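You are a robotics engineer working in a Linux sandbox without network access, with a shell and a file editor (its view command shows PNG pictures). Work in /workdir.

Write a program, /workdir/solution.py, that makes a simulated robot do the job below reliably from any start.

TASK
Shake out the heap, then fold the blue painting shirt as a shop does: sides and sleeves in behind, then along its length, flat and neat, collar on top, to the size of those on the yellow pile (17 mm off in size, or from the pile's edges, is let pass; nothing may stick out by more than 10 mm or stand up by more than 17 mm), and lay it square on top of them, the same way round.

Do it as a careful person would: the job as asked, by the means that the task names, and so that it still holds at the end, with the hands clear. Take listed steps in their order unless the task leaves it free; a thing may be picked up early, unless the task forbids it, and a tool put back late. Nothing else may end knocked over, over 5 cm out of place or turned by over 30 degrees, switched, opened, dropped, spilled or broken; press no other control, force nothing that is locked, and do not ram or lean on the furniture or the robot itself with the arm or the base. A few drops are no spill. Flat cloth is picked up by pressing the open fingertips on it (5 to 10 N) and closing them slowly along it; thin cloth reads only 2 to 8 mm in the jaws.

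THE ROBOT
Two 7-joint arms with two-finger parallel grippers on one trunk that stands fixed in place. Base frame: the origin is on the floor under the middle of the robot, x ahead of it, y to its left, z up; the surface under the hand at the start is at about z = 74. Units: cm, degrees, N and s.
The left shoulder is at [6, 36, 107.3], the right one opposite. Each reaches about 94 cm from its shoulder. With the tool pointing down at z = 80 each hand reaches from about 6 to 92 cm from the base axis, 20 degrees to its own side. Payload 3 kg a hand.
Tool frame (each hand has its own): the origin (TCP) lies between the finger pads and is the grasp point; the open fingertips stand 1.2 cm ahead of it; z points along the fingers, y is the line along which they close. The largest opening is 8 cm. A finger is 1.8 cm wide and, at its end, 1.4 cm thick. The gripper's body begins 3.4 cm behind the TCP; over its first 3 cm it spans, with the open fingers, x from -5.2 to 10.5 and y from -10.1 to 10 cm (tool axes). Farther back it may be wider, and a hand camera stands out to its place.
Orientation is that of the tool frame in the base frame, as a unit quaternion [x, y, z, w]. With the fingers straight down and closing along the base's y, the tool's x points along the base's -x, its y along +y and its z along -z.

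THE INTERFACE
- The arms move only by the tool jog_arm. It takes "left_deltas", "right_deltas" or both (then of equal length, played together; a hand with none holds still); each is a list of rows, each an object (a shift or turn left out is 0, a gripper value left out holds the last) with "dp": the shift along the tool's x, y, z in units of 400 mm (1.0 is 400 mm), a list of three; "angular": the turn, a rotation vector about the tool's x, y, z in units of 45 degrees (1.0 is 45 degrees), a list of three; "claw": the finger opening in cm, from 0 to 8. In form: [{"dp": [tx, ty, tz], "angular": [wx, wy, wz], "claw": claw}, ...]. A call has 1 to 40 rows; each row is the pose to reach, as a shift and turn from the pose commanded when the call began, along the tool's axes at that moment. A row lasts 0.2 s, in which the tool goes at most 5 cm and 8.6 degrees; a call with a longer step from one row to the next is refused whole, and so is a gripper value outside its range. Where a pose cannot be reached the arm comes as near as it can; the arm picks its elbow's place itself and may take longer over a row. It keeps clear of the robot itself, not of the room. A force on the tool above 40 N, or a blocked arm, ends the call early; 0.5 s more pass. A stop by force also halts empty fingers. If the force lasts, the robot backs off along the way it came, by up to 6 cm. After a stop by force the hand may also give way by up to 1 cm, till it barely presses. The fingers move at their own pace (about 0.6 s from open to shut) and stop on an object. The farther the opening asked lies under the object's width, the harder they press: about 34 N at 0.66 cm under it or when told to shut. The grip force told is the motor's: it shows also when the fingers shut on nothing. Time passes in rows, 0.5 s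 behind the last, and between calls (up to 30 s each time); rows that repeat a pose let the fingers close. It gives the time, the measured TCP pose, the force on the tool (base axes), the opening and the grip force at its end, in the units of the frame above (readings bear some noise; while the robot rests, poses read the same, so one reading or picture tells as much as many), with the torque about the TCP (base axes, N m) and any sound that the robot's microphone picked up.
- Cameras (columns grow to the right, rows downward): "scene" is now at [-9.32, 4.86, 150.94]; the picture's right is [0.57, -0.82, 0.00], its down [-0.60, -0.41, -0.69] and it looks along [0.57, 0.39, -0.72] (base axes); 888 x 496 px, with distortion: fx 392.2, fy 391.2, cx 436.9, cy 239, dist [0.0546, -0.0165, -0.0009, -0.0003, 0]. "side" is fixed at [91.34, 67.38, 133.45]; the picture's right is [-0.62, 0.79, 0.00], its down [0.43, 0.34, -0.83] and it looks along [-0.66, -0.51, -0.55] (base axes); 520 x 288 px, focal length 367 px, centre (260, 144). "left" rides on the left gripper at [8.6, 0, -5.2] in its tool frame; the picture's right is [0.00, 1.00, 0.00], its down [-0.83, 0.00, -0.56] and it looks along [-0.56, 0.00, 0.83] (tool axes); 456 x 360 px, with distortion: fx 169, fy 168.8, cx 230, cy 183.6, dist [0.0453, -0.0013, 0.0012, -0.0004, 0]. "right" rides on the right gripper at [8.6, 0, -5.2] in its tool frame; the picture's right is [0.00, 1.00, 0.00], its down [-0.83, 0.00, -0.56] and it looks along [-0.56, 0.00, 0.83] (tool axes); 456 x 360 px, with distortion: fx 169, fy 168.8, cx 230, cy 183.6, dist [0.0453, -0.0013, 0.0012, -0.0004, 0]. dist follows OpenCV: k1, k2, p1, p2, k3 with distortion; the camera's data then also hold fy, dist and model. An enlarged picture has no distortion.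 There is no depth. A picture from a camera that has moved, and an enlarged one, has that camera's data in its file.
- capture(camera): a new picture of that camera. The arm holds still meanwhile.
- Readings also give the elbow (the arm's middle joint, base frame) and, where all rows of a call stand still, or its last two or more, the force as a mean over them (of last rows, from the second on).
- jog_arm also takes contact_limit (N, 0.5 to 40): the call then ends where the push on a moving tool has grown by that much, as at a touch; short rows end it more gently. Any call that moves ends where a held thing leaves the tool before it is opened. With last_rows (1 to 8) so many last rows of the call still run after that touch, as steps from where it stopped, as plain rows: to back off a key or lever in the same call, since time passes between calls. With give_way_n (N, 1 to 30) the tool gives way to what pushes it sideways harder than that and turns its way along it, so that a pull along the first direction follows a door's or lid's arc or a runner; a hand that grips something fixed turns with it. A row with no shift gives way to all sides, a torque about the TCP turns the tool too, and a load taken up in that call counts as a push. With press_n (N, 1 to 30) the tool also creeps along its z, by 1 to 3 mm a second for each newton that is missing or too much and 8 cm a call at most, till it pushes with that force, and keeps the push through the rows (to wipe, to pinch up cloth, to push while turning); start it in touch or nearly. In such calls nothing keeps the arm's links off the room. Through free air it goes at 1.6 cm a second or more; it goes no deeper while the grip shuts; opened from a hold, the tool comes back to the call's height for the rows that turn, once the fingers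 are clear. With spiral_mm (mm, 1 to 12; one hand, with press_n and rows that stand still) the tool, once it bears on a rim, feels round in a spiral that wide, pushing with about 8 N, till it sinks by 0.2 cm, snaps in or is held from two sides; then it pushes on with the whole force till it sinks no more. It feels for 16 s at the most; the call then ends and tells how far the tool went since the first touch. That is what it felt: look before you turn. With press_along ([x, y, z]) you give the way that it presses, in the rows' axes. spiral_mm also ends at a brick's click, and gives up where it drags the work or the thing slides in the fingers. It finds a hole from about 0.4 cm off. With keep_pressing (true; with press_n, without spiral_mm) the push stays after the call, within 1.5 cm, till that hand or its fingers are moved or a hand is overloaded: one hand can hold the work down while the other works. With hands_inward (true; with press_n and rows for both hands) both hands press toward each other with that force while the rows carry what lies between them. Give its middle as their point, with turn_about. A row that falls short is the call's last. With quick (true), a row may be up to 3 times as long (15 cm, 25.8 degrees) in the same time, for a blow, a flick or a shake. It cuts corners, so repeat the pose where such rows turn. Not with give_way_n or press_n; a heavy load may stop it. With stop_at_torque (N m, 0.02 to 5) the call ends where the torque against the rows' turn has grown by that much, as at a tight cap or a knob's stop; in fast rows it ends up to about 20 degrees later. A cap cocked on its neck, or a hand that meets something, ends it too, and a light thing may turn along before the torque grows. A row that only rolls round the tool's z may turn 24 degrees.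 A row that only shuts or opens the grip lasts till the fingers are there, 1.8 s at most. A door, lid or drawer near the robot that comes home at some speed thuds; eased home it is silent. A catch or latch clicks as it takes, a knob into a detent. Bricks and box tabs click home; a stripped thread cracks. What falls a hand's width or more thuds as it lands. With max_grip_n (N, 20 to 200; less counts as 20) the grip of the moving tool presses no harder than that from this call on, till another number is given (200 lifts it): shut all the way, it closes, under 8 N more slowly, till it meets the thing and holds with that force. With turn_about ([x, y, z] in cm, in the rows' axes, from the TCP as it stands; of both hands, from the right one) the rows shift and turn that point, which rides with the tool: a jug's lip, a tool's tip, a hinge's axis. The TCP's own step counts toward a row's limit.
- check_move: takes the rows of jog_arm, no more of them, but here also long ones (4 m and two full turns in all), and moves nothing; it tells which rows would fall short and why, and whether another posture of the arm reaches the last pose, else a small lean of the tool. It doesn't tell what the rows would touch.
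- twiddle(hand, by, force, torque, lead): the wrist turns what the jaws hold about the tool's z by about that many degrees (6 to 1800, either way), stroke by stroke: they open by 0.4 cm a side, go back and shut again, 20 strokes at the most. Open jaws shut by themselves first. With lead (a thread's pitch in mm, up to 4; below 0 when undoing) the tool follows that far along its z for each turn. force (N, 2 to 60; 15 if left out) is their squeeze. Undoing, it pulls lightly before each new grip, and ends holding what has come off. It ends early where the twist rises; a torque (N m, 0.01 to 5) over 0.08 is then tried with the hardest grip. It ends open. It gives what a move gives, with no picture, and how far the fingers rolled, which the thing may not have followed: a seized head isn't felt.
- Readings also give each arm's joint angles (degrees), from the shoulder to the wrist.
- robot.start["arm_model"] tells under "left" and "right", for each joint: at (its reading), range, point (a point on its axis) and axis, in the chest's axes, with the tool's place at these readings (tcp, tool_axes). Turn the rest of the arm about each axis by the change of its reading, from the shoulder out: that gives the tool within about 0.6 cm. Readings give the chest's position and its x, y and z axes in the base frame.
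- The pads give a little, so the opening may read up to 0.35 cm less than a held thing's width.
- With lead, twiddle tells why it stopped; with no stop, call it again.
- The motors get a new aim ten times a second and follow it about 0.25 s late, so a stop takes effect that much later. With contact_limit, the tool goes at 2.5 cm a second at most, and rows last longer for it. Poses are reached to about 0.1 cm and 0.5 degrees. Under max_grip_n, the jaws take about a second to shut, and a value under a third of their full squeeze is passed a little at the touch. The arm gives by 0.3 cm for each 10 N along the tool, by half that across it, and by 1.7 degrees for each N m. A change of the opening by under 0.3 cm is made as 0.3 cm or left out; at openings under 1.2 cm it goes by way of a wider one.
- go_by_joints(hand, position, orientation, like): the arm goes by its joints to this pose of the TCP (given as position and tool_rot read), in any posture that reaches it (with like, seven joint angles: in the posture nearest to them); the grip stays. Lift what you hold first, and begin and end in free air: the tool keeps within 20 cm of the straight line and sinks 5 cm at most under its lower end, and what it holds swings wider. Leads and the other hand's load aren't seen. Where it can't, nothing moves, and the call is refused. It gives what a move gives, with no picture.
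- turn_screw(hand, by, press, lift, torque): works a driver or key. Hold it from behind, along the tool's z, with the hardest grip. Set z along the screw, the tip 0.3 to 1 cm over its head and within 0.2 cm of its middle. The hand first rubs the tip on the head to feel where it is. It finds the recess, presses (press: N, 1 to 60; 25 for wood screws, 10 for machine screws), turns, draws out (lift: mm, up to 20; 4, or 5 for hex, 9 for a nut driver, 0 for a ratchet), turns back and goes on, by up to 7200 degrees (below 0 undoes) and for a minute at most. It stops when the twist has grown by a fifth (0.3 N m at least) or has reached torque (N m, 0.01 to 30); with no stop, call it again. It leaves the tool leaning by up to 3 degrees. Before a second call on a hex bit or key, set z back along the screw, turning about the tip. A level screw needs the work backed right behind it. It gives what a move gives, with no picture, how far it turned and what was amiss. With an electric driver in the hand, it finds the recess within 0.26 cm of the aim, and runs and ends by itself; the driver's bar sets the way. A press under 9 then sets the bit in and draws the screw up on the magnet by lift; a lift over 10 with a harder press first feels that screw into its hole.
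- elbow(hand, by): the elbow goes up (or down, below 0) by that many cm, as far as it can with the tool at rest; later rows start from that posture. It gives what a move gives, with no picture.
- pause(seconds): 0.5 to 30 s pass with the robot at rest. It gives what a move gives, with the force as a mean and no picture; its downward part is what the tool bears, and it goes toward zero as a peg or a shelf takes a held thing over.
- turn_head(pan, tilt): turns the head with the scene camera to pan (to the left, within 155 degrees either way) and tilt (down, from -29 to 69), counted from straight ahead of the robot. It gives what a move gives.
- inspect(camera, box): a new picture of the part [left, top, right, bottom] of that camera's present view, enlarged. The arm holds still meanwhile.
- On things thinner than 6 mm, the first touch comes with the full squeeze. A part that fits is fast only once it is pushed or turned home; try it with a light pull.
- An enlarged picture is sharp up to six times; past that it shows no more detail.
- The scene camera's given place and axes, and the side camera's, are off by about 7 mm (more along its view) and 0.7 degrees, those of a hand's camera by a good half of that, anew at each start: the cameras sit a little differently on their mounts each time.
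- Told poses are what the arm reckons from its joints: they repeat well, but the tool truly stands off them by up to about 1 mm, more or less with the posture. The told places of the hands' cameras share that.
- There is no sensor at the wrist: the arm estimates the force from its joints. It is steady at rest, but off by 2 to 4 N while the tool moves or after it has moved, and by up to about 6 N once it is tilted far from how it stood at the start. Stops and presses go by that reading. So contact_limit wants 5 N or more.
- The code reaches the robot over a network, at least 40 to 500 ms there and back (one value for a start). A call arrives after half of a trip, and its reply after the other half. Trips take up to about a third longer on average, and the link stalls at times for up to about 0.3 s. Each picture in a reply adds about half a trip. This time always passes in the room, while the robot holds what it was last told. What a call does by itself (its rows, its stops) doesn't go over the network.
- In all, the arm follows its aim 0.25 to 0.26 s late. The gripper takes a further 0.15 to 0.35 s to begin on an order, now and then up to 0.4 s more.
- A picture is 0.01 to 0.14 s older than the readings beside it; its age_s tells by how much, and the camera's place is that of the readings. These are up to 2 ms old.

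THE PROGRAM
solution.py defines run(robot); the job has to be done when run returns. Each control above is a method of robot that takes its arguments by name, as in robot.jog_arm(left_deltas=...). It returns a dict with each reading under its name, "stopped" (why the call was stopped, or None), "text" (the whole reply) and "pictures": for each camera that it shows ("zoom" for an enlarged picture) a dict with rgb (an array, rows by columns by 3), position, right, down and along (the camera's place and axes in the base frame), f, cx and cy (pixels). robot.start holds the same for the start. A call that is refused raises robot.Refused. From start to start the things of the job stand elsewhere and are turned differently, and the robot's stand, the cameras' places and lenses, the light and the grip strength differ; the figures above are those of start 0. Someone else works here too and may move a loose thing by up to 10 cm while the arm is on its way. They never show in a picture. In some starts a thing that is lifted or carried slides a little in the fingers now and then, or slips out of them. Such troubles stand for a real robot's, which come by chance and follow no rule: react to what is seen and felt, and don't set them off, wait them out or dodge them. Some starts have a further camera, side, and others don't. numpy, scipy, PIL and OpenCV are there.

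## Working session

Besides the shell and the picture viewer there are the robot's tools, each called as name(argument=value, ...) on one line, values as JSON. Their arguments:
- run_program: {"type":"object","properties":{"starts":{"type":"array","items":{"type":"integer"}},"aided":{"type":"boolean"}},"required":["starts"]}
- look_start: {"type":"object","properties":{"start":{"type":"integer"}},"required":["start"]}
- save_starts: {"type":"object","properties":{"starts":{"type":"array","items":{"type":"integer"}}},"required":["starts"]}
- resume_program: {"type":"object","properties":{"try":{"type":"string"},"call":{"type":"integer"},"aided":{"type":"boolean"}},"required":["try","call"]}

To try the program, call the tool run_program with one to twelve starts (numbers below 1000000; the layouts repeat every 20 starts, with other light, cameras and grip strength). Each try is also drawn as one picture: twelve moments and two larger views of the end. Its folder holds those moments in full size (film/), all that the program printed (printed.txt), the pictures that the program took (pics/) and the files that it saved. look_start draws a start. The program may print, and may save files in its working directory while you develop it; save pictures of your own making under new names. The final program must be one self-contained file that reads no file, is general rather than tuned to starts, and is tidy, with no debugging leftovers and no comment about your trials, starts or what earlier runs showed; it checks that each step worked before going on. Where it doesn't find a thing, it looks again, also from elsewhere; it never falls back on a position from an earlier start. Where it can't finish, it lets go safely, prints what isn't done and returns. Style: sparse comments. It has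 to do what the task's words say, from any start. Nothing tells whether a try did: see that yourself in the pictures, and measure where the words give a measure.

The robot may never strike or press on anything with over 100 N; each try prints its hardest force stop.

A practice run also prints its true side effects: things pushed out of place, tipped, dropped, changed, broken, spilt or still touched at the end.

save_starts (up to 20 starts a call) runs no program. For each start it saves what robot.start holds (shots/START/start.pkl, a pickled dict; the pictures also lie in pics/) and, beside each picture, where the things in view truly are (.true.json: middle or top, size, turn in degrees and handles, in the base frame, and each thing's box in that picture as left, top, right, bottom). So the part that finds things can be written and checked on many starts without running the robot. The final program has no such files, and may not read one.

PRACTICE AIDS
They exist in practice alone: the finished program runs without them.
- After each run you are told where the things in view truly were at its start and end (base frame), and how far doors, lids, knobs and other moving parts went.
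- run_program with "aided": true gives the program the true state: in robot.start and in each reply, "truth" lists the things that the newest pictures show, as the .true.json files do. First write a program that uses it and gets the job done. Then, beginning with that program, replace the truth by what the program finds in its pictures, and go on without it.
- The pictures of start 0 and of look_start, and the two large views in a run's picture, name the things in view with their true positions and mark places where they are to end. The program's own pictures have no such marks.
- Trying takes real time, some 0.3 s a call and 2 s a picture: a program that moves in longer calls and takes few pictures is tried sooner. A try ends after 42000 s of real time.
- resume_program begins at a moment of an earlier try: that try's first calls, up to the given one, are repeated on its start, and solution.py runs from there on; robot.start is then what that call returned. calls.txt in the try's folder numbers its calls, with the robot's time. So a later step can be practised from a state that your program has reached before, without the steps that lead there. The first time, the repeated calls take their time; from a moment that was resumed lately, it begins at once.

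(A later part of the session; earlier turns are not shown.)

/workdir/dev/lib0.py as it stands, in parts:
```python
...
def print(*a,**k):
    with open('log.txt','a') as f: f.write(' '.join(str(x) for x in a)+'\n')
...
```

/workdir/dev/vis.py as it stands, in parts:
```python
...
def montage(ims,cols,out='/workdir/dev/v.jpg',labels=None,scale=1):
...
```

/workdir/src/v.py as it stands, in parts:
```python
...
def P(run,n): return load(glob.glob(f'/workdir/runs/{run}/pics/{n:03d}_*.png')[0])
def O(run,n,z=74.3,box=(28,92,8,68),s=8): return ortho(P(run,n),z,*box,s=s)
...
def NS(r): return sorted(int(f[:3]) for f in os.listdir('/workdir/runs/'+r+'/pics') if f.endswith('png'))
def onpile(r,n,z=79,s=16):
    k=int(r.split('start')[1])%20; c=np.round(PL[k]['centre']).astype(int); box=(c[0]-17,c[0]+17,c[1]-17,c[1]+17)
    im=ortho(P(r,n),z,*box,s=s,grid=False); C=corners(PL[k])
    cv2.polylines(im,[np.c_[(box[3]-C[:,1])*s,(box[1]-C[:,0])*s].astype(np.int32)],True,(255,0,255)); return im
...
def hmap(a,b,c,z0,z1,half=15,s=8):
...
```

```bash
cd /workdir/src; cat b_vision.py
```

```text
# ---------------------------------------------------------------- seeing

def project(picture, points):
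    offset = points - np.asarray(picture['position'])
    depth = offset @ picture['along']
    x, y = (offset @ picture[axis] / np.maximum(depth, 1e-3) for axis in ('right', 'down'))
    k1, k2, p1, p2, k3 = picture.get('dist', np.zeros(5))
    r2 = np.minimum(x * x + y * y, 4)
    gain = 1 + r2 * (k1 + r2 * (k2 + r2 * k3))
    x, y = (x * gain + 2 * p1 * x * y + p2 * (r2 + 2 * x * x),
            y * gain + 2 * p2 * x * y + p1 * (r2 + 2 * y * y))
    pixels = np.stack([picture['f'] * x + picture['cx'],
                       picture.get('fy', picture['f']) * y + picture['cy']], -1)
    return np.where(depth[..., None] > 0, pixels, -9).astype(np.float32)


def from_above(picture, height, grid=GRID):
    """Log colours of a level plane, and where the picture shows it."""
    pixels = project(picture, np.dstack([grid, np.full(grid.shape[:2], height)]))
    seen = ((pixels >= 0) & (pixels <= np.array(picture['rgb'].shape[1::-1]) - 1)).all(-1)
    rgb = cv2.GaussianBlur(picture['rgb'], (0, 0), 0.7)
    rgb = cv2.remap(rgb, pixels, None, cv2.INTER_LINEAR, borderMode=cv2.BORDER_REPLICATE)
    return np.log(rgb.astype(np.float32) + 8), seen


def balanced(colours, where):
    """Log colours relative to the grey of the table."""
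    grey = where & (np.ptp(colours, axis=-1) < 0.3)
    return colours - np.median(colours[grey if grey.any() else where], axis=0)


def patches(mask):
    labels, count = ndi.label(mask)
    sizes = np.bincount(labels.ravel(), minlength=count + 1)
    sizes[0] = 0
    return labels, sizes


def count_spots(cloth):
    return int((patches(ndi.binary_fill_holes(cloth) & ~cloth)[1] >= 4).sum())


def find_table_front(picture):
    colours, seen = from_above(picture, TABLE)
    other = norm(balanced(colours, seen & (GRID[..., 0] > 45))) > 0.35
    beyond = ((other & seen).sum(1) > 0.7 * seen.sum(1)) & (GRID[:, 0, 0] < 45)
    if not beyond.any():
        raise Setback('the front edge of the table is not in view')
    return GRID[beyond, 0, 0].max()


def find_cloth(picture, colour, front, height=TABLE + 0.3):
    """The largest blue or yellow cloth on the table, or None."""
    colours, seen = from_above(picture, height)
    on_table = seen & (GRID[..., 0] > front + 0.5)
    if not on_table.any():
        return None
    colours = balanced(colours, on_table)
    red, green, blue = np.moveaxis(colours, -1, 0)
    if colour == 'blue':
        plain = seen & (blue - red > 0.38) & (blue > green) & (blue > np.where(on_table, -1.7, -0.6))
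    else:
        plain = on_table & (red - blue > 0.42) & (red - green < 0.3) & (red > -0.9)
    labels, sizes = patches(ndi.binary_opening(plain, iterations=2))
    if sizes.max() * CELL ** 2 < 60:
        return None
    body = labels == sizes.argmax()
    # Printed spots on the rim belong to the cloth.
    labels, sizes = patches(on_table & ~plain & (np.ptp(colours, axis=-1) > 0.25) & (colours.max(-1) > -0.5))
    spots = (sizes * CELL ** 2 < 9)[labels] & (labels > 0)
    whole = ndi.binary_closing(body | spots | plain & ndi.binary_dilation(body, iterations=3))
    whole = ndi.binary_fill_holes(ndi.binary_propagation(body, mask=ndi.binary_opening(whole) | body))
    return Shape(whole, whole & plain, seen)


class Shape:
    """A cloth seen from above; its outline runs counter-clockwise in even steps."""
    STEP = 0.25

    def __init__(self, mask, plain, seen):
        self.mask, self.plain = mask, plain
        self.points = GRID[mask]
        self.centre = self.points.mean(0)
        self.cut_off = (ndi.binary_dilation(mask, iterations=2) & ~seen & (GRID[..., 0] > 36)).any()
        contour = max(cv2.findContours(mask.astype(np.uint8), cv2.RETR_EXTERNAL, cv2.CHAIN_APPROX_NONE)[0], key=len)
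        line = ndi.gaussian_filter1d(GRID[contour[:, 0, 1], contour[:, 0, 0]], 1, axis=0, mode='wrap')
        if cv2.contourArea(line.astype(np.float32), True) < 0:
            line = line[::-1]
        line = np.vstack([line, line[:1]])
        run = np.r_[0, np.cumsum(norm(np.diff(line, axis=0)))]
        line = np.stack([np.interp(np.arange(0, run[-1], self.STEP), run, c) for c in line.T], -1)
        tangent = np.roll(line, -3, 0) - np.roll(line, 3, 0)
        self.normal = tangent[:, ::-1] * [1, -1] / np.maximum(norm(tangent), 1e-6)[:, None]
        self.outline = line + self.normal * CELL / 2

    def covers(self, points):
        cells = np.round((points - GRID[0, 0]) / CELL).astype(int)
        cells = np.clip(cells, 0, np.array(self.mask.shape) - 1)
        return self.mask[cells[..., 0], cells[..., 1]]

    def rim(self, inside, way):
        """Where a line from a point of the cloth leaves it for good."""
        line = inside + np.arange(0, 40, 0.1)[:, None] * way
        hits = np.nonzero(self.covers(line))[0]
        if not len(hits):
            raise Setback('the shirt does not lie as expected')
        return line[hits[-1]]

    def farthest(self, way):
        return self.outline[np.argmax(self.outline @ way)]

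    def side(self, facing):
        """The straight side that faces about this way: a point on it and the way it truly faces."""
        for _ in range(2):
            out = unit(facing)
            points = self.outline[(self.normal @ out > 0.92) & ((self.outline - self.centre) @ out > 0)]
            if len(points) < 20:
                raise Setback('the cloth has no straight side')
            line = cv2.fitLine(points.astype(np.float32), cv2.DIST_HUBER, 0.2, 0.01, 0.01).ravel()
            facing = near(heading(line) + 90, facing, 180)
        return line[2:].astype(float), facing


class Collar:
    """Two points of an outline taken as the corners of the collar, with the shoulders beside them."""

    def __init__(self, shape, first, last):
        line = np.roll(shape.outline, -first, 0)
        count = (last - first) % len(line)
        a, b = line[0], line[count]
        width = norm(b - a)
        self.middle, self.facing = (a + b) / 2, heading(b - a) - 90
        up, across = unit(self.facing), unit(self.facing + 90)
        depth = (a - line[:count + 1]) @ up
        bow = np.sin(np.linspace(0, np.pi, count + 1)) ** 0.7
        dip = depth @ bow / (bow @ bow)
        self.back = self.middle - up * dip
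        self.misfit = ((width - 9.6) / 1.1) ** 2 + ((dip - 1.3) / 0.5) ** 2 + np.mean((depth - dip * bow) ** 2) / 0.03
        behind = self.middle - np.array([[4, 0], [8, 0], [8, 5], [8, -5], [12, 0]]) @ [up, across]
        self.misfit += 10 * (~shape.covers(behind)).sum()
        self.grips, self.flanks = [], []
        for flank, out in ((line[:-45:-1], -across), (line[count:count + 44], across)):
            end = 14
            while end < 34 and self.bulge(flank[5:end + 3]) < 0.6:
                end += 1
            way = (flank[end] - flank[5]) / norm(flank[end] - flank[5])
            slope = heading([way @ out, -way @ up])
            step = (self.middle - flank[8]) @ up
            self.misfit += ((slope - 24) / 14) ** 2 + ((step - 1.4) / 0.7) ** 2
            self.grips.append(flank[end - 1] - 1.2 * (up * (way @ out) - out * (way @ up)))
            self.flanks.append(norm(flank[end - 1] - flank[0]))
        self.span = width - 0.8 + 0.87 * sum(self.flanks)

    @staticmethod
    def bulge(line):
        return np.abs((line - line[0]) @ unit(heading(line[-1] - line[0]) + 90)).max()


def find_collar(shape, flank, misfit):
    """The best collar whose shoulders run straight for this length, or None."""
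    before, after = np.roll(shape.normal, 3, 0), np.roll(shape.normal, -3, 0)
    bend = np.arctan2(before[:, 0] * after[:, 1] - before[:, 1] * after[:, 0], (before * after).sum(1))
    corners = np.nonzero((bend > 0.4) & (bend == ndi.maximum_filter1d(bend, 9, mode='wrap')))[0]
    found = [Collar(shape, first, last) for first, last in product(corners, corners)
             if 7.5 < (last - first) % len(bend) * shape.STEP < 14]
    found = [collar for collar in found if collar.misfit < misfit and min(collar.flanks) >= flank]
    return min(found, key=lambda collar: collar.misfit, default=None)


class Pile:
    """The top yellow shirt; `facing` points from its fold to its collar."""

    def __init__(self, shape, top):
        self.top = top
        self.hull = cv2.convexHull(shape.outline.astype(np.float32))
        _, (a, b), angle = cv2.minAreaRect(self.hull)
        facing = angle if a > b else angle + 90
        facing = (shape.side(facing - 90)[1] + shape.side(facing + 90)[1]) / 2
        printed = GRID[ndi.binary_erosion(shape.mask, iterations=3) & ~shape.plain]
        if len(printed) and (printed.mean(0) - shape.centre) @ unit(facing) > 0:
            facing += 180
        self.facing = near(facing, 0)
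        axes = np.array([unit(self.facing), unit(self.facing + 90)])
        local = shape.outline @ axes.T
        self.length, self.width = np.ptp(local, axis=0)
        self.centre = np.array([(local[:, 0].min() + local[:, 0].max()) / 2, shape.centre @ axes[1]]) @ axes

    def at(self, along, across):
        return self.centre + along * unit(self.facing) + across * unit(self.facing + 90)

    def distance(self, point):
        return -cv2.pointPolygonTest(self.hull, (float(point[0]), float(point[1])), True)
```

```bash
cd /workdir/src; sed -n 252,290p d_job.py; cat mock3.py; cat v.py; cat seq.py; cat ed.py; ls /workdir /workdir/dev | head -80
```

```text
    def lay_flat(self, span):
        """Draws the shirt face up over the table's edge, as far as the right arm reaches."""
        y = np.clip(self.pile.hull[:, 0, 1].max() + 5, 22, 29)
        end = np.array([SHOULDER['right'][0] + np.sqrt(84 ** 2 - (y + 36) ** 2), y])
        start = np.array([self.front - 5.5, y + 2.5])
        course = ((start, 45), (start, 31), (start + (end - start) * 0.65, 9), (end, 1.8))
        self.arms.move(*(dict(self.shoulder_hold(span, point, height, 87, 12), step=4) for point, height in course),
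                       holding=HANDS)
        self.arms.release({hand: np.zeros(2) for hand in HANDS}, rise=5)

    def lay_out(self):
        """Works from any state to a shirt that lies face up, with its collar away from the robot."""
        laid, regrip = [], None
        while self.in_time():
            shirt = self.see_shirt()
            collar = find_collar(shirt, 3.7, 7 if regrip is None else 13)
            plans = collar and self.shoulder_plans(collar, SHOULDER['right'][:2] if regrip is None else regrip)
            try:
                if not plans:
                    laid, regrip = self.shake_out(shirt, collar, laid), None
                elif not self.take_shoulders(plans):
                    laid, regrip = [], self.lay_crosswise(collar.span)[1]
                elif min(collar.flanks) < 5.5 and regrip is None:
                    laid, regrip = [], self.lay_crosswise(collar.span)[0]
                else:
                    return self.lay_flat(collar.span)
                self.misses = 0
            except Setback as setback:
                self.recover(setback)
        raise Setback('the shirt could not be laid out in time')

    def draw_on_table(self):
        """Draws the shirt by its neck until the hem is on the table."""
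        for _ in range(3):
            shirt = self.see_shirt(WORK_AREA - (0, 4))
            collar = find_collar(shirt, 0, 16)
            if not collar or abs(near(collar.facing, 0)) > 30:
                raise Setback('the shirt does not lie flat')
"""Closed-loop mock with my rough cloth model: python3 mock3.py flags seeds...  (v verbose, f stop when flat, p pictures)"""
import sys,os; os.environ['OPENBLAS_NUM_THREADS']='1'; sys.path.insert(0,'/workdir/dev/sur')
from cloth import Cloth
from mock2 import *
from vis import montage
import io,contextlib,traceback
cv2.setNumThreads(1)
class Done(BaseException): pass
def where():
    f,n=sys._getframe(1),[]
    while f:
        if f.f_code.co_filename.endswith('solution.py'): n.append(f.f_code.co_name)
        f=f.f_back
    return n
class Phys(Mock):
    def __init__(s,seed,verbose=False,miss=.05):
        Mock.__init__(s,seed%20,verbose=verbose); s.rng=r=np.random.default_rng(seed); s.miss=miss; s.c=c=Cloth(bend=r.choice([4000,8000])); s.ims=[]; s.acts=[]
        t=PILES[s.k]; f=t['yaw']+90; c.pile=(np.array(t['centre'][:2]),np.array([U(f),U(f+90)])); I=np.eye(3); a=r.uniform(0,360)
        c.put(np.c_[(c.V+(0,21))@np.array([U(a),U(a+90)])+(58,42),np.full(c.n,125)]); i=r.integers(c.n); c.grab('x',[i],[[0,0,0]],(c.x[i].copy(),I))
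        c.go(1.5,{'x':(np.array([58,42,128.]),I)}); c.go(1)
        for z in range(120,78,-6): c.go(.25,{'x':(np.r_[(58,42)+5*U(z*15),z],I)})
        c.drop('x'); c.go(1)
        s.sp=[]
        for p in SPOTS:
            t=np.argmin(np.linalg.norm(c.V[c.T].mean(1)-(p[0],-p[1]),axis=1)); s.sp.append(t)
    def where(s): return where()
    def pose(s,h): x,R,_,_=s.arm[h].fk(s.arm[h].q); return x,R
    def ground(s,p):
        c,ax=s.c.pile; return 78.2 if (np.abs(ax@(p[:2]-c))<(11.4,9.4)).all() else 74
    def jog_arm(s,left_deltas=None,right_deltas=None,quick=False,press_n=None,contact_limit=None,**kw):
        rows={h:r for h,r in (('left',left_deltas),('right',right_deltas)) if r}; c=s.c; wh=where(); tag='/'.join(w for w in wh[::-1] if w not in('run','work','jog','move','stage'))
        n=len(next(iter(rows.values()))); assert 1<=n<=40 and all(len(r)==n for r in rows.values()),n
        o={h:s.pose(h) for h in rows}; last={h:(np.zeros(3),Rot.identity()) for h in rows}; worst={}; gap=99; stopped=None; f0=dict(c.force); top=0
        if press_n:
            for h in rows:
                x,R=o[h]; low=x[2]-np.abs(R[2])@(.9,s.w[h]/2+1.4,1.2); o[h]=(x+R[:,2]*(low-s.ground(x)-.15)/-R[2,2],R)
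        for i in range(n):
            dt=.2
            for h,r in rows.items():
                a=s.arm[h]; dp=np.array(r[i].get('dp',[0,0,0]))*40; dr=Rot.from_rotvec(np.array(r[i].get('angular',[0,0,0]))*np.pi/4); m=3 if quick else 1
                assert np.linalg.norm(dp-last[h][0])<=5*m and np.degrees((last[h][1].inv()*dr).magnitude())<=8.6*m,(h,i,dp,last[h][0])
                if contact_limit: dt=max(dt,np.linalg.norm(dp-last[h][0])/2.5)
                last[h]=(dp,dr); a.q,e,an=a.ik(o[h][0]+o[h][1]@dp,Rot.from_matrix(o[h][1])*dr,it=25)
                if e>.3 or an>1.5: worst[h]=max(worst.get(h,(0,)),(round(float(e),1),round(float(an),1),i,np.degrees(a.q).round().tolist()))
                if 'claw' in r[i]:
                    w=r[i]['claw']; assert 0<=w<=8; s.w[h]=w
                    if w>1 and h in c.held: c.drop(h)
                    if w==0:
                        x,R=s.pose(h); l=(c.x-x)@R; d=np.hypot(l[:,0],l[:,1]); ids=np.nonzero((d<max(1.35,d.min()+.01))&(d<1.7)&(np.abs(l[:,2])<4))[0]
                        if len(ids) and s.rng.random()>s.miss: c.grab(h,ids,l[ids]*(1,1,0)+(0,0,.7),(x,R)); s.w[h]=.3
                        s.acts.append((h[0],np.round(c.V[ids].mean(0)).astype(int).tolist() if h in c.held else None))
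            c.go(dt,{h:s.pose(h) for h in rows if h in c.held}); s.t+=.45 if press_n else dt
            top=max([top]+[np.linalg.norm(f) for f in c.force.values()])
            if i%3==2 or i==n-1: gap=min(gap,s.gap())
            if contact_limit:
                if any(np.linalg.norm(c.force[h]-f0[h])>contact_limit/3 for h in c.held) or any(not c.held and s.pose(h)[0][2]<s.ground(s.pose(h)[0])+1.3 for h in rows): stopped='touch'; break
        c.go(.7); s.t+=.7+bool(press_n)*1.3
        if worst: s.warn.append(f'SHORT {tag} {worst}')
        if gap<0: s.warn.append(f'GAP {tag} {gap:.1f}')
        if top>5: s.warn.append(f'PULL {tag} {top:.1f}')
        st=s.state(); st['stopped']=stopped
        [s.acts.append(w) for w in wh if w in ('trail','spread','lay_crosswise','lay_flat','tug','fold_behind','lay_on_pile','nudge') and w not in s.acts[-1:] and press_n is None and c.held and 'release' not in wh]
        if s.v: print(f'{s.t:6.1f} {tag:45s} n={n} gap={gap:.0f}',np.round(st['left_position'],1),np.round(st['right_position'],1),stopped or '')
        return st
    def shot(s,camera,box=None):
        s.poly=np.array([(0,0),(0,.1),(.1,0)],float); wh=s.where; s.where=lambda:[]; p=Mock.shot(s,camera,box); s.where=wh; c=s.c; im=p['rgb']
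        true=dict(p,position=p['position']+(s.err[0]*p['right']+s.err[1]*p['down'])*(camera in s.arm)); uv=(project(true,c.x)*16).astype(np.int32)
        for t in c.T: cv2.fillConvexPoly(im,uv[t],(75,125,195),cv2.LINE_8,4)
        for t in s.sp:
            X=c.x[c.T[t]]
            if np.cross(X[1]-X[0],X[2]-X[0])@(p['position']-X[0])>0: cv2.fillConvexPoly(im,uv[c.T[t]],(230,220,100),cv2.LINE_8,4)
        if {'see_shirt','see_result'}&set(where()):
            s.ims.append((c.top(4),f'{s.t:.0f}')); s.acts.append(f'|{len(s.ims)-1}')
        return p
if __name__=='__main__':
    fl=sys.argv[1]; src=open(os.environ.get('SOL','/tmp/clean.py')).read(); ims=[]; labs=[]; T=[]
    for k in sys.argv[2:]:
        g={}; exec(compile(src,'solution.py','exec'),g); m=Phys(int(k),'v' in fl); out=io.StringIO()
        if 'f' in fl:
            def stop(*a,**k): raise Done
            g['Job'].fold_behind=stop
        with contextlib.redirect_stdout(sys.stdout if 'v' in fl else out):
            try: g['run'](m)
            except Done: print('flat')
            except Exception: print(traceback.format_exc())
        print('== seed',k,'time',round(m.t),' '.join(a if isinstance(a,str) else f'{a[0]}{a[1]}'.replace(' ','') for a in m.acts).replace('|','\n   ' if 'l' in fl else '|')); T.append(round(m.t))
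        print('   ',out.getvalue().replace('Trying again, as ','').replace('\n',' / ')[:1500])
        if 'w' in fl: [print('   ',w[:200]) for w in m.warn[:12]]
        for j,(im,t) in enumerate(m.ims[:16]): ims.append(im); labs.append(f'{k}:{j} t={t}')
        sys.stdout.flush()
    print('times',T,'mean',np.mean(T))
    if 'p' in fl: montage(ims[:56],7,labels=labs,out='/workdir/dev/m%s.jpg'%sys.argv[2])
import sys; sys.path.insert(0,'/workdir/dev')
from vis import load,ortho,montage
import glob,cv2,numpy as np
def P(run,n): return load(glob.glob(f'/workdir/runs/{run}/pics/{n:03d}_*.png')[0])
def O(run,n,z=74.3,box=(28,92,8,68),s=8): return ortho(P(run,n),z,*box,s=s)
from piles import P as PL, corners
import os
def NS(r): return sorted(int(f[:3]) for f in os.listdir('/workdir/runs/'+r+'/pics') if f.endswith('png'))
def onpile(r,n,z=79,s=16):
    k=int(r.split('start')[1])%20; c=np.round(PL[k]['centre']).astype(int); box=(c[0]-17,c[0]+17,c[1]-17,c[1]+17)
    im=ortho(P(r,n),z,*box,s=s,grid=False); C=corners(PL[k])
    cv2.polylines(im,[np.c_[(box[3]-C[:,1])*s,(box[1]-C[:,0])*s].astype(np.int32)],True,(255,0,255)); return im
from vis import project
from scipy import ndimage as ndi
def hmap(a,b,c,z0,z1,half=15,s=8):
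    box=(int(c[0]-half),int(c[0]+half),int(c[1]-half),int(c[1]+half)); zs=np.arange(z0,z1,.1); S=[]
    def hp(p,z):
        g=ortho(p,z,*box,s=s,grid=False).astype(np.float32).sum(2); g=np.log(g+10); return cv2.GaussianBlur(g,(0,0),.7)-cv2.GaussianBlur(g,(0,0),3)
    for z in zs:
        A,B=hp(a,z),hp(b,z); G=lambda x:cv2.GaussianBlur(x,(0,0),4.5)
        S.append(G(A*B)/np.sqrt(G(A*A)*G(B*B)+1e-12))
    S=np.array(S); H=zs[S.argmax(0)]; q=S.max(0)
    im=ortho(a,np.median(H[q>.4]),*box,s=s,grid=False); blue=(im[...,2].astype(int)-im[...,0]>40)
    ok=ndi.binary_erosion(blue,iterations=5)&(q>.3); H=ndi.median_filter(H,5)
    col=cv2.applyColorMap(np.clip((H-z0)/(z1-z0)*255,0,255).astype(np.uint8),cv2.COLORMAP_TURBO)[...,::-1].copy(); col[~ok]=im[~ok]//2
    col=cv2.resize(col,None,fx=2,fy=2)
    for i in range(16,H.shape[0],24):
        for j in range(16,H.shape[1],24):
            if ok[i,j]: cv2.putText(col,'%.1f'%(H[i,j]-z0),(2*j-12,2*i+4),0,.4,(0,0,0))
    return col,H[ok]
import sys,re,ast
from v import *
def looks(r):
    """(picture number, tag, truth line, notes) for each inspect / capture right"""
    L=open(f'/workdir/runs/{r}/printed.txt').read().split('\n'); files=sorted(f for f in os.listdir(f'/workdir/runs/{r}/pics') if f.endswith('png'))
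    ev=[(i,l) for i,l in enumerate(L) if re.match(r'  #\d+ (inspect|capture|snap)',l)]
    files=files[len(files)-len(ev):]; out=[]; 
    for (i,l),f in zip(ev,files):
        t=[x for x in L[:i] if x.startswith('#')]; t=t[-1].split()[1] if t else ''
        out.append((int(f[:3]),l.split(None,1)[1],L[i+1] if 'truth' in L[i+1] else '',t,l.split()[0]))
    return out
def draw(r,e,box=(28,88,12,80),s=5):
    im=O(r,e[0],box=box,s=s)
    m=re.search(r'own_corners=(\S+) neck=(\S+)',e[2])
    if m:
        for p,c,n in zip(ast.literal_eval(m[1])+[ast.literal_eval(m[2])],[(255,0,0)]*2+[(255,255,0)]*2+[(0,255,0)],'HHSSN'):
            cv2.putText(im,n,(int((box[3]-p[1])*s)-4,int((box[1]-p[0])*s)+4),0,.45,c,2)
    return im
if __name__=='__main__':
    ims=[];lab=[]
    for r in sys.argv[2:]:
        for e in looks(r):
            if re.search(sys.argv[1],e[1]): ims.append(draw(r,e)); lab.append(f'{r[-7:]} p{e[0]} {e[4]} {e[3]} {e[1].split("/")[-1][:8]}')
    montage(ims,6,labels=lab)
def sub(f,a,b):
    s=open(f).read(); assert s.count(a)==1,(f,a,s.count(a)); open(f,'w').write(s.replace(a,b))
def between(f,a,b,new):
    s=open(f).read(); i=s.index(a); j=s.index(b,i) if b else len(s); open(f,'w').write(s[:i]+new+s[j:])
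/workdir:
dev
pics
runs
shots
solution.py
src
start0

/workdir/dev:
chain.py
e1.py
e2.py
kin.py
lay_search.py
lib0.py
lib1.py
lib2.py
lib3.py
m5.jpg
m9.jpg
m_left.jpg
m_right.jpg
m_scene.jpg
mock.py
piles.py
r1.py
r2.py
r3.py
r4.py
r5.py
r6.py
r7.py
r8.py
sur
t.py
tone.py
v.jpg
v1.jpg
vis.py
```

```bash
cd /workdir/runs; ls; ls 024_start6 024_start6/pics | head -60; sed -n '60,200p' 024_start6/printed.txt | cut -c1-230
```

```text
002_start0
003_start0
003_start1
003_start10
003_start11
003_start2
003_start3
003_start4
003_start5
003_start6
003_start7
003_start8
003_start9
004_start9
005_start9
006_start9
007_start9
008_start9
009_start9
010_start9
011_start9
012_start9
013_start9
014_start9
015_start9
016_start9
017_start9
018_start9
019_start9
020_start9
021_start9
022_start9
023_start0
023_start1
023_start2
023_start4
024_start0
024_start1
024_start13
024_start6
024_start6:
calls.txt
film
film.png
pics
printed.txt
solution.py

024_start6/pics:
000_left.json
000_left.png
000_right.json
000_right.png
000_scene.json
000_scene.png
000_side.json
000_side.png
005_zoom.json
005_zoom.png
009_zoom.json
009_zoom.png
010_left.json
010_left.png
013_zoom.json
013_zoom.png
018_zoom.json
018_zoom.png
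031_zoom.json
031_zoom.png
041_scene.json
041_scene.png
046_zoom.json
046_zoom.png
059_zoom.json
059_zoom.png
067_scene.json
067_scene.png
069_scene.json
069_scene.png
072_zoom.json
072_zoom.png
081_zoom.json
081_zoom.png
090_zoom.json
090_zoom.png
099_zoom.json
099_zoom.png
101_zoom.json
101_zoom.png
107_scene.json
107_scene.png
109_scene.json
109_scene.png
111_scene.json
111_scene.png
116_zoom.json
116_zoom.png
121_zoom.json
121_zoom.png
126_zoom.json
  #51 snap scene
#52 t=148.9 r=2535 lay_flat/release | l [68.2,46.2,82.2] w3.95 F[0,0,-2] q[-30,41,50] | r [66.6,21.8,82.5] w4.03 F[2,1,1] q[9,1,41] 
#53 t=153.8 r=2546 fold_first_side/draw_on_table/see_shirt/look | l [66.3,38.0,114.2] w7.95 F[1,0,0] q[-55,21,105] | r [59.9,-28.0,100.1] w8.00 F[1,0,1] q[-8,1,52] 
  #54 inspect left fold_first_side/draw_on_table/see_shirt/look
     truth corners=[[32.2,49.2,71.4],[32.1,18.8,72.2],[67.1,18.7,75.1],[68.2,50.6,74.7]] own_corners=[[32.2,49.2,71.4],[32.1,18.8,72.2],[58.9,14.0,76.2],[60.9,53.4,74.1]] neck=[72.4,33.9,74.2] top_z=77.0
   area 1241 collar 0.8 loose (np.float64(0.8), [8.2, 8.2], [73.0, 34.0], 1)
#56 t=157.9 r=2560 fold_first_side/draw_on_table/tug/descend | l [70.7,33.9,76.3] w3.95 F[0,0,0] q[-26,32,38] | r [60.0,-27.9,100.1] w8.00 F[0,0,1] q[-8,1,52] 
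#57 t=166.1 r=2732 fold_first_side/draw_on_table/tug/pinch | l [70.8,33.8,75.5] w0.30 F[0,2,9] q[-25,32,38] | r [60.0,-27.9,100.1] w8.00 F[0,0,1] q[-8,1,52] 
#58 t=167.7 r=2760 fold_first_side/draw_on_table/tug | l [79.0,34.0,75.5] w0.25 F[0,0,1] q[-24,28,49] | r [60.0,-27.9,100.1] w8.00 F[0,0,1] q[-8,1,52] 
#59 t=169.9 r=2796 fold_first_side/draw_on_table/tug/release | l [78.9,34.0,81.4] w3.95 F[2,1,0] q[-27,28,53] | r [60.0,-27.9,100.1] w8.00 F[0,0,1] q[-8,1,52] 
#60 t=174.7 r=2807 fold_first_side/draw_on_table/see_shirt/look | l [66.4,38.0,114.2] w7.95 F[1,0,0] q[-51,19,104] | r [60.0,-28.0,99.9] w8.00 F[1,1,1] q[-8,1,51] 
  #61 inspect left fold_first_side/draw_on_table/see_shirt/look
     truth corners=[[38.7,49.5,75.2],[39.0,18.7,74.2],[74.7,17.0,75.1],[74.2,51.7,75.1]] own_corners=[[38.7,49.5,75.2],[39.0,19.2,75.2],[68.6,12.7,75.3],[67.9,53.7,74.1]] neck=[79.9,34.1,74.2] top_z=76.9
   area 1354 collar 1.6 loose (np.float64(1.6), [8.2, 8.2], [81.0, 34.0], 3)
#63 t=179.7 r=2827 fold_first_side/fold_behind/descend | l [77.7,25.2,76.3] w3.95 F[1,1,0] q[-36,42,53] | r [39.6,25.3,76.3] w5.00 F[2,-1,2] q[1,-14,36] 
#64 t=182.4 r=2880 fold_first_side/fold_behind/pinch | l [77.8,26.8,75.5] w0.38 F[0,-4,10] q[-35,42,52] | r [39.9,27.5,75.5] w0.40 F[2,-4,11] q[1,-13,38] 
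#65 t=187.2 r=2972 fold_first_side/fold_behind | l [76.2,21.9,76.0] w0.38 F[0,2,1] q[-35,40,51] | r [38.1,22.2,76.1] w0.40 F[1,2,3] q[-1,-13,30] 
#66 t=190.3 r=3022 fold_first_side/fold_behind/release | l [76.2,19.4,83.8] w3.48 F[0,1,-1] q[-32,31,55] | r [38.0,19.2,84.0] w3.50 F[1,1,0] q[0,-12,34] 
#67 t=193.5 r=3029 fold_second_side/see_shirt/look | l [66.3,32.0,114.4] w8.00 F[1,0,0] q[-44,17,104] | r [60.2,-27.9,100.1] w8.00 F[1,1,1] q[-13,1,51] 
  #68 inspect left fold_second_side/see_shirt/look
     truth corners=[[36.4,43.5,75.2],[37.8,19.1,75.3],[78.5,20.7,75.7],[69.7,52.0,74.7]] own_corners=[[36.4,43.5,75.2],[37.6,24.2,74.2],[71.6,34.3,74.1],[68.9,52.6,74.5]] neck=[79.0,29.1,74.2] top_z=76.0
#70 t=199.8 r=3062 fold_second_side/fold_behind/descend | l [75.8,38.5,76.1] w4.00 F[0,0,0] q[-31,36,47] | r [37.6,36.8,76.2] w5.00 F[1,-1,2] q[0,-9,56] 
#71 t=202.4 r=3116 fold_second_side/fold_behind/pinch | l [76.1,36.9,75.4] w0.42 F[-1,3,9] q[-30,36,46] | r [37.9,34.8,75.5] w0.40 F[1,1,10] q[0,-9,49] 
#72 t=206.3 r=3199 fold_second_side/fold_behind | l [76.2,37.4,75.9] w0.40 F[0,0,1] q[-30,35,48] | r [38.0,35.4,75.9] w0.40 F[2,0,3] q[1,-10,52] 
#73 t=208.5 r=3243 fold_second_side/fold_behind/release | l [76.1,39.9,83.9] w3.50 F[0,0,0] q[-34,32,53] | r [37.9,38.3,83.9] w3.50 F[1,2,1] q[1,-9,64] 
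#74 t=212.5 r=3252 lay_on_pile/see_pile/look | l [57.5,1.8,102.3] w8.00 F[2,0,0] q[-33,23,85] | r [60.0,-28.0,100.2] w8.00 F[0,1,1] q[-11,1,52] 
  #75 inspect left lay_on_pile/see_pile/look
     truth corners=[[37.5,37.3,74.9],[38.5,19.6,74.9],[79.9,21.8,75.5],[78.0,39.5,74.8]] own_corners=[[37.8,31.6,74.2],[38.2,25.0,74.2],[71.4,35.7,74.1],[71.4,27.5,74.5]] neck=[79.5,30.2,74.2] top_z=76.6
#76 t=215.4 r=3263 lay_on_pile/measure_strip/see_shirt/look | l [64.6,29.0,114.3] w8.00 F[0,-1,1] q[-42,15,102] | r [60.0,-27.9,99.9] w8.00 F[1,-1,2] q[-11,1,52] 
  #77 inspect left lay_on_pile/measure_strip/see_shirt/look
     truth corners=[[37.5,37.3,74.9],[38.5,19.6,74.9],[79.9,21.8,75.5],[78.0,39.5,74.8]] own_corners=[[37.8,31.6,74.2],[38.2,25.0,74.2],[71.4,35.7,74.1],[71.4,27.5,74.5]] neck=[79.5,30.2,74.2] top_z=76.6
#79 t=220.6 r=3284 lay_on_pile/descend | l [57.0,34.0,76.4] w7.20 F[0,-1,0] q[-26,62,37] | r [57.6,23.9,76.4] w7.20 F[0,-1,1] q[12,0,39] 
#80 t=226.6 r=3495 lay_on_pile/pinch | l [57.1,33.7,75.9] w0.75 F[-1,0,11] q[-25,64,36] | r [57.7,24.3,75.8] w0.78 F[0,-1,11] q[12,0,39] 
#81 t=231.2 r=3664 lay_on_pile | l [62.4,4.8,104.4] w0.68 F[-1,1,-2] q[-20,28,23] | r [60.9,-5.0,104.2] w0.72 F[2,0,2] q[2,-9,18] 
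  #82 snap scene
#83 t=235.7 r=3852 lay_on_pile | l [43.0,8.2,81.1] w0.68 F[0,2,-2] q[-42,161,19] | r [41.2,-1.8,81.1] w0.70 F[1,2,2] q[-59,-18,-28] 
  #84 snap scene
#85 t=237.6 r=3914 lay_on_pile | l [39.0,9.0,90.0] w2.98 F[0,1,-3] q[-88,159,6] | r [37.3,-1.1,90.1] w3.00 F[2,1,1] q[-83,-18,-14] 
  #86 snap scene
#87 t=243.1 r=3928 square_up/see_result/look | l [57.5,1.7,102.4] w7.97 F[-1,0,-1] q[-71,47,97] | r [60.0,-28.1,100.0] w8.00 F[0,1,1] q[-123,-8,52] 
#88 t=247.6 r=3939 go_by_joints | l [57.5,1.8,102.4] w7.97 F[0,0,0] q[-72,48,98] | r [60.1,-28.0,100.0] w8.00 F[0,0,2] q[1,0,51] 
#89 t=250.6 r=3947 go_by_joints | l [57.4,1.7,102.3] w7.97 F[0,0,-1] q[6,7,82] | r [60.1,-28.0,100.0] w8.00 F[0,0,1] q[1,0,51] 
  #90 inspect left square_up/see_result/look
     truth corners=[[38.8,-4.9,79.8],[58.6,-10.4,79.2],[62.2,9.5,77.8],[42.3,11.5,81.6]] own_corners=[[55.6,6.7,79.7],[53.8,-4.0,80.4],[57.3,3.6,78.4],[57.2,-1.1,79.1]] neck=[61.4,-1.5,78.3] top_z=82.1
over [0.4 1.4 1.  1.2]
#91 t=259.6 r=4161 square_up/pat | l [42.2,-1.2,84.2] w3.05 F[1,1,-1] q[8,-5,29] | r [60.1,-28.0,100.0] w8.00 F[1,0,1] q[1,0,51] 
#92 t=262.2 r=4213 square_up/pat | l [43.9,7.6,84.2] w3.05 F[0,0,0] q[7,-4,25] | r [60.1,-28.0,100.0] w8.00 F[0,0,0] q[1,0,51] 
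#93 t=265.0 r=4221 square_up/see_result/look | l [57.6,1.7,102.4] w8.00 F[0,1,0] q[6,7,82] | r [59.9,-28.0,100.0] w8.00 F[-1,0,0] q[1,0,52] 
  #94 inspect left square_up/see_result/look
     truth corners=[[38.8,-4.9,78.5],[58.9,-10.4,79.4],[62.0,9.7,77.4],[42.0,11.9,79.8]] own_corners=[[55.7,6.9,79.3],[54.0,-4.2,79.6],[57.4,3.7,78.3],[57.5,-1.2,78.7]] neck=[61.9,-1.2,78.3] top_z=81.6
over [0.6 1.4 0.9 1. ]
#95 t=273.0 r=4288 square_up/nudge | l [56.0,13.4,85.1] w2.98 F[0,-1,0] q[12,-8,32] | r [59.9,-28.0,100.0] w8.00 F[0,0,-1] q[1,0,52] 
#96 t=277.8 r=4335 square_up/nudge | l [54.6,-11.4,85.2] w2.98 F[0,0,-1] q[15,-13,46] | r [60.0,-28.0,100.0] w8.00 F[0,-1,0] q[1,0,52] 
#97 t=282.1 r=4344 square_up/see_result/look | l [57.4,1.8,102.3] w8.00 F[-1,0,0] q[1,9,82] | r [60.0,-28.0,100.0] w8.00 F[0,-1,-1] q[1,0,52] 
  #98 inspect left square_up/see_result/look
     truth corners=[[38.8,-4.9,78.5],[59.0,-10.0,80.1],[62.2,8.6,78.3],[42.0,11.9,79.8]] own_corners=[[55.7,6.4,79.5],[54.0,-4.2,79.7],[57.4,3.7,78.3],[57.5,-1.3,78.7]] neck=[62.0,-1.4,78.3] top_z=82.0
over [0.7 0.9 0.9 0.9]
#99 t=289.1 r=4385 square_up/nudge | l [55.9,13.3,85.2] w2.95 F[1,0,-1] q[10,-6,32] | r [60.0,-28.0,100.0] w8.00 F[1,0,-1] q[1,0,52] 
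#100 t=294.0 r=4426 square_up/nudge | l [53.8,-11.3,85.2] w2.95 F[1,0,-1] q[12,-11,45] | r [60.0,-28.0,100.0] w8.00 F[1,0,0] q[1,0,52] 
#101 t=298.3 r=4433 square_up/see_result/look | l [57.5,1.6,102.3] w7.95 F[1,-1,0] q[-2,10,83] | r [60.0,-28.0,100.0] w8.00 F[1,0,0] q[1,0,52] 
  #102 inspect left square_up/see_result/look
     truth corners=[[38.8,-4.9,78.5],[59.2,-9.9,79.8],[62.2,8.6,78.3],[42.0,11.9,79.8]] own_corners=[[55.7,6.3,79.4],[54.1,-4.1,79.7],[57.4,3.6,78.3],[57.5,-1.3,78.7]] neck=[62.0,-1.3,78.3] top_z=82.1
over [0.6 0.9 0.9 0.7]
The folded shirt lies on the pile.
front 34.599999999999966 err [0.33940415 0.11766411] pile [50.99665896  1.73652739] -10.536255 22.397058280950183 18.626199996155833 78.03999999999999
#103 t=300.1 r=4438 stereo | l [54.0,-4.2,102.9] w7.95 F[0,1,0] q[0,9,78] | r [60.0,-28.0,99.9] w8.00 F[0,0,1] q[1,0,51] 
  #104 inspect left stereo
     truth corners=[[38.8,-4.9,78.5],[59.2,-9.9,79.8],[62.2,8.6,78.3],[42.0,11.9,79.8]] own_corners=[[55.7,6.3,79.4],[54.1,-4.1,79.7],[57.4,3.6,78.3],[57.5,-1.3,78.7]] neck=[62.0,-1.3,78.3] top_z=82.1
#105 t=301.6 r=4442 stereo | l [53.9,7.7,102.7] w7.95 F[1,-1,0] q[-3,8,74] | r [60.0,-28.1,100.0] w8.00 F[0,0,0] q[1,0,52] 
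  #106 inspect left stereo
     truth corners=[[38.8,-4.9,78.5],[59.2,-9.9,79.8],[62.2,8.6,78.3],[42.0,11.9,79.8]] own_corners=[[55.7,6.3,79.4],[54.1,-4.1,79.7],[57.4,3.6,78.3],[57.5,-1.3,78.7]] neck=[62.0,-1.3,78.3] top_z=82.1
```

```bash
cd /workdir/src; python3 - <<E
from v import *
r='024_start6'; ns=NS(r); print(ns)
ims=[O(r,n,box=(32,88,8,60),s=9) for n in (81,90,101)]
montage(ims+[onpile(r,n) for n in (116,121,126)],3)
E
```

```text
[0, 0, 0, 0, 5, 9, 10, 13, 18, 31, 41, 46, 59, 67, 69, 72, 81, 90, 99, 101, 107, 109, 111, 116, 121, 126, 131, 133, 135]
```

View /workdir/dev/v.jpg

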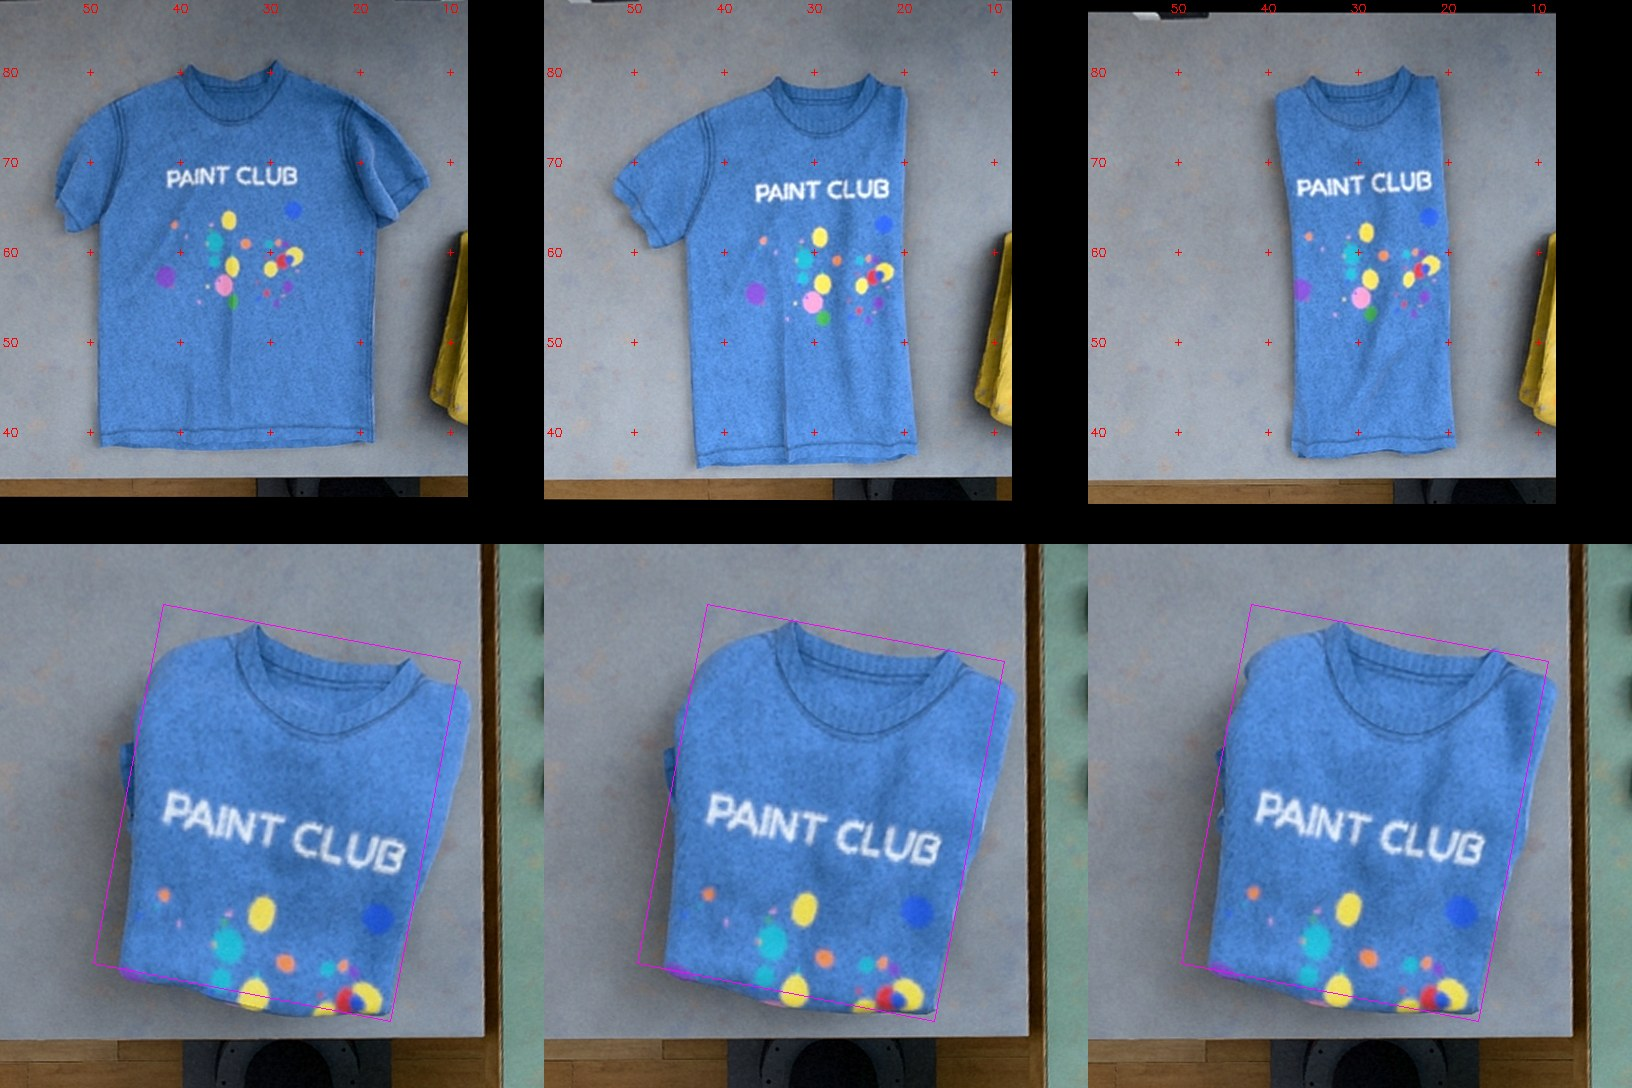

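View /workdir/runs/024_start6/film.png

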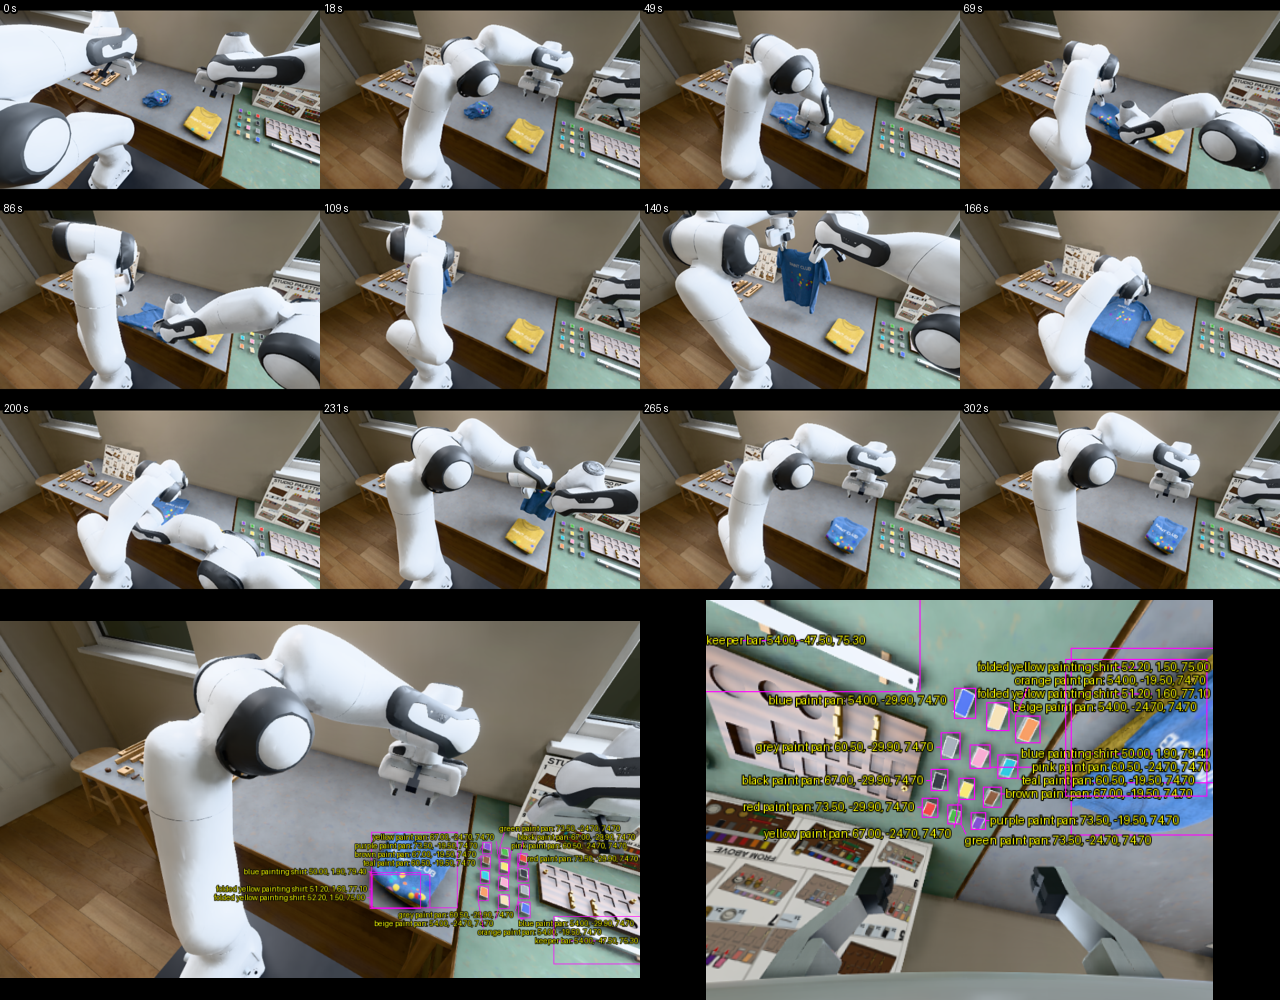

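```bash
cd /workdir/runs; for r in 018 019 020 021 022; do echo == $r; grep -o 'top_z=[0-9.]*' ${r}_start9/printed.txt | tr '\n' ' '; grep over ${r}_start9/printed.txt | tr '\n' ' '; echo; done; cd ../src; python3 - <<E
from v import *
r='024_start6'
col,H=hmap(P(r,133),P(r,135),(51,2),78.2,83,half=14,s=14)
print(np.percentile(H,[5,50,90,98,100])-78.2)
montage([col,cv2.resize(P(r,133)['rgb'],None,fx=1,fy=1)],2)
E
```

```text
== 018
top_z=77.2 top_z=77.2 top_z=82.5 
== 019
top_z=82.5 top_z=82.5 top_z=82.5 top_z=82.5 top_z=82.4 top_z=82.4 
== 020
top_z=81.3 top_z=81.3 top_z=81.3 top_z=81.3 top_z=81.3 
== 021
top_z=81.0 top_z=80.8 top_z=80.8 top_z=81.1 top_z=81.6 top_z=77.6 
== 022
top_z=77.7 top_z=77.7 top_z=77.7 top_z=77.3 top_z=77.6 top_z=83.4 top_z=82.3 top_z=82.3 top_z=82.3 over [-0.7 -0.   1.  -0. ] 
[0.  1.1 2.4 4.7 4.7]
```

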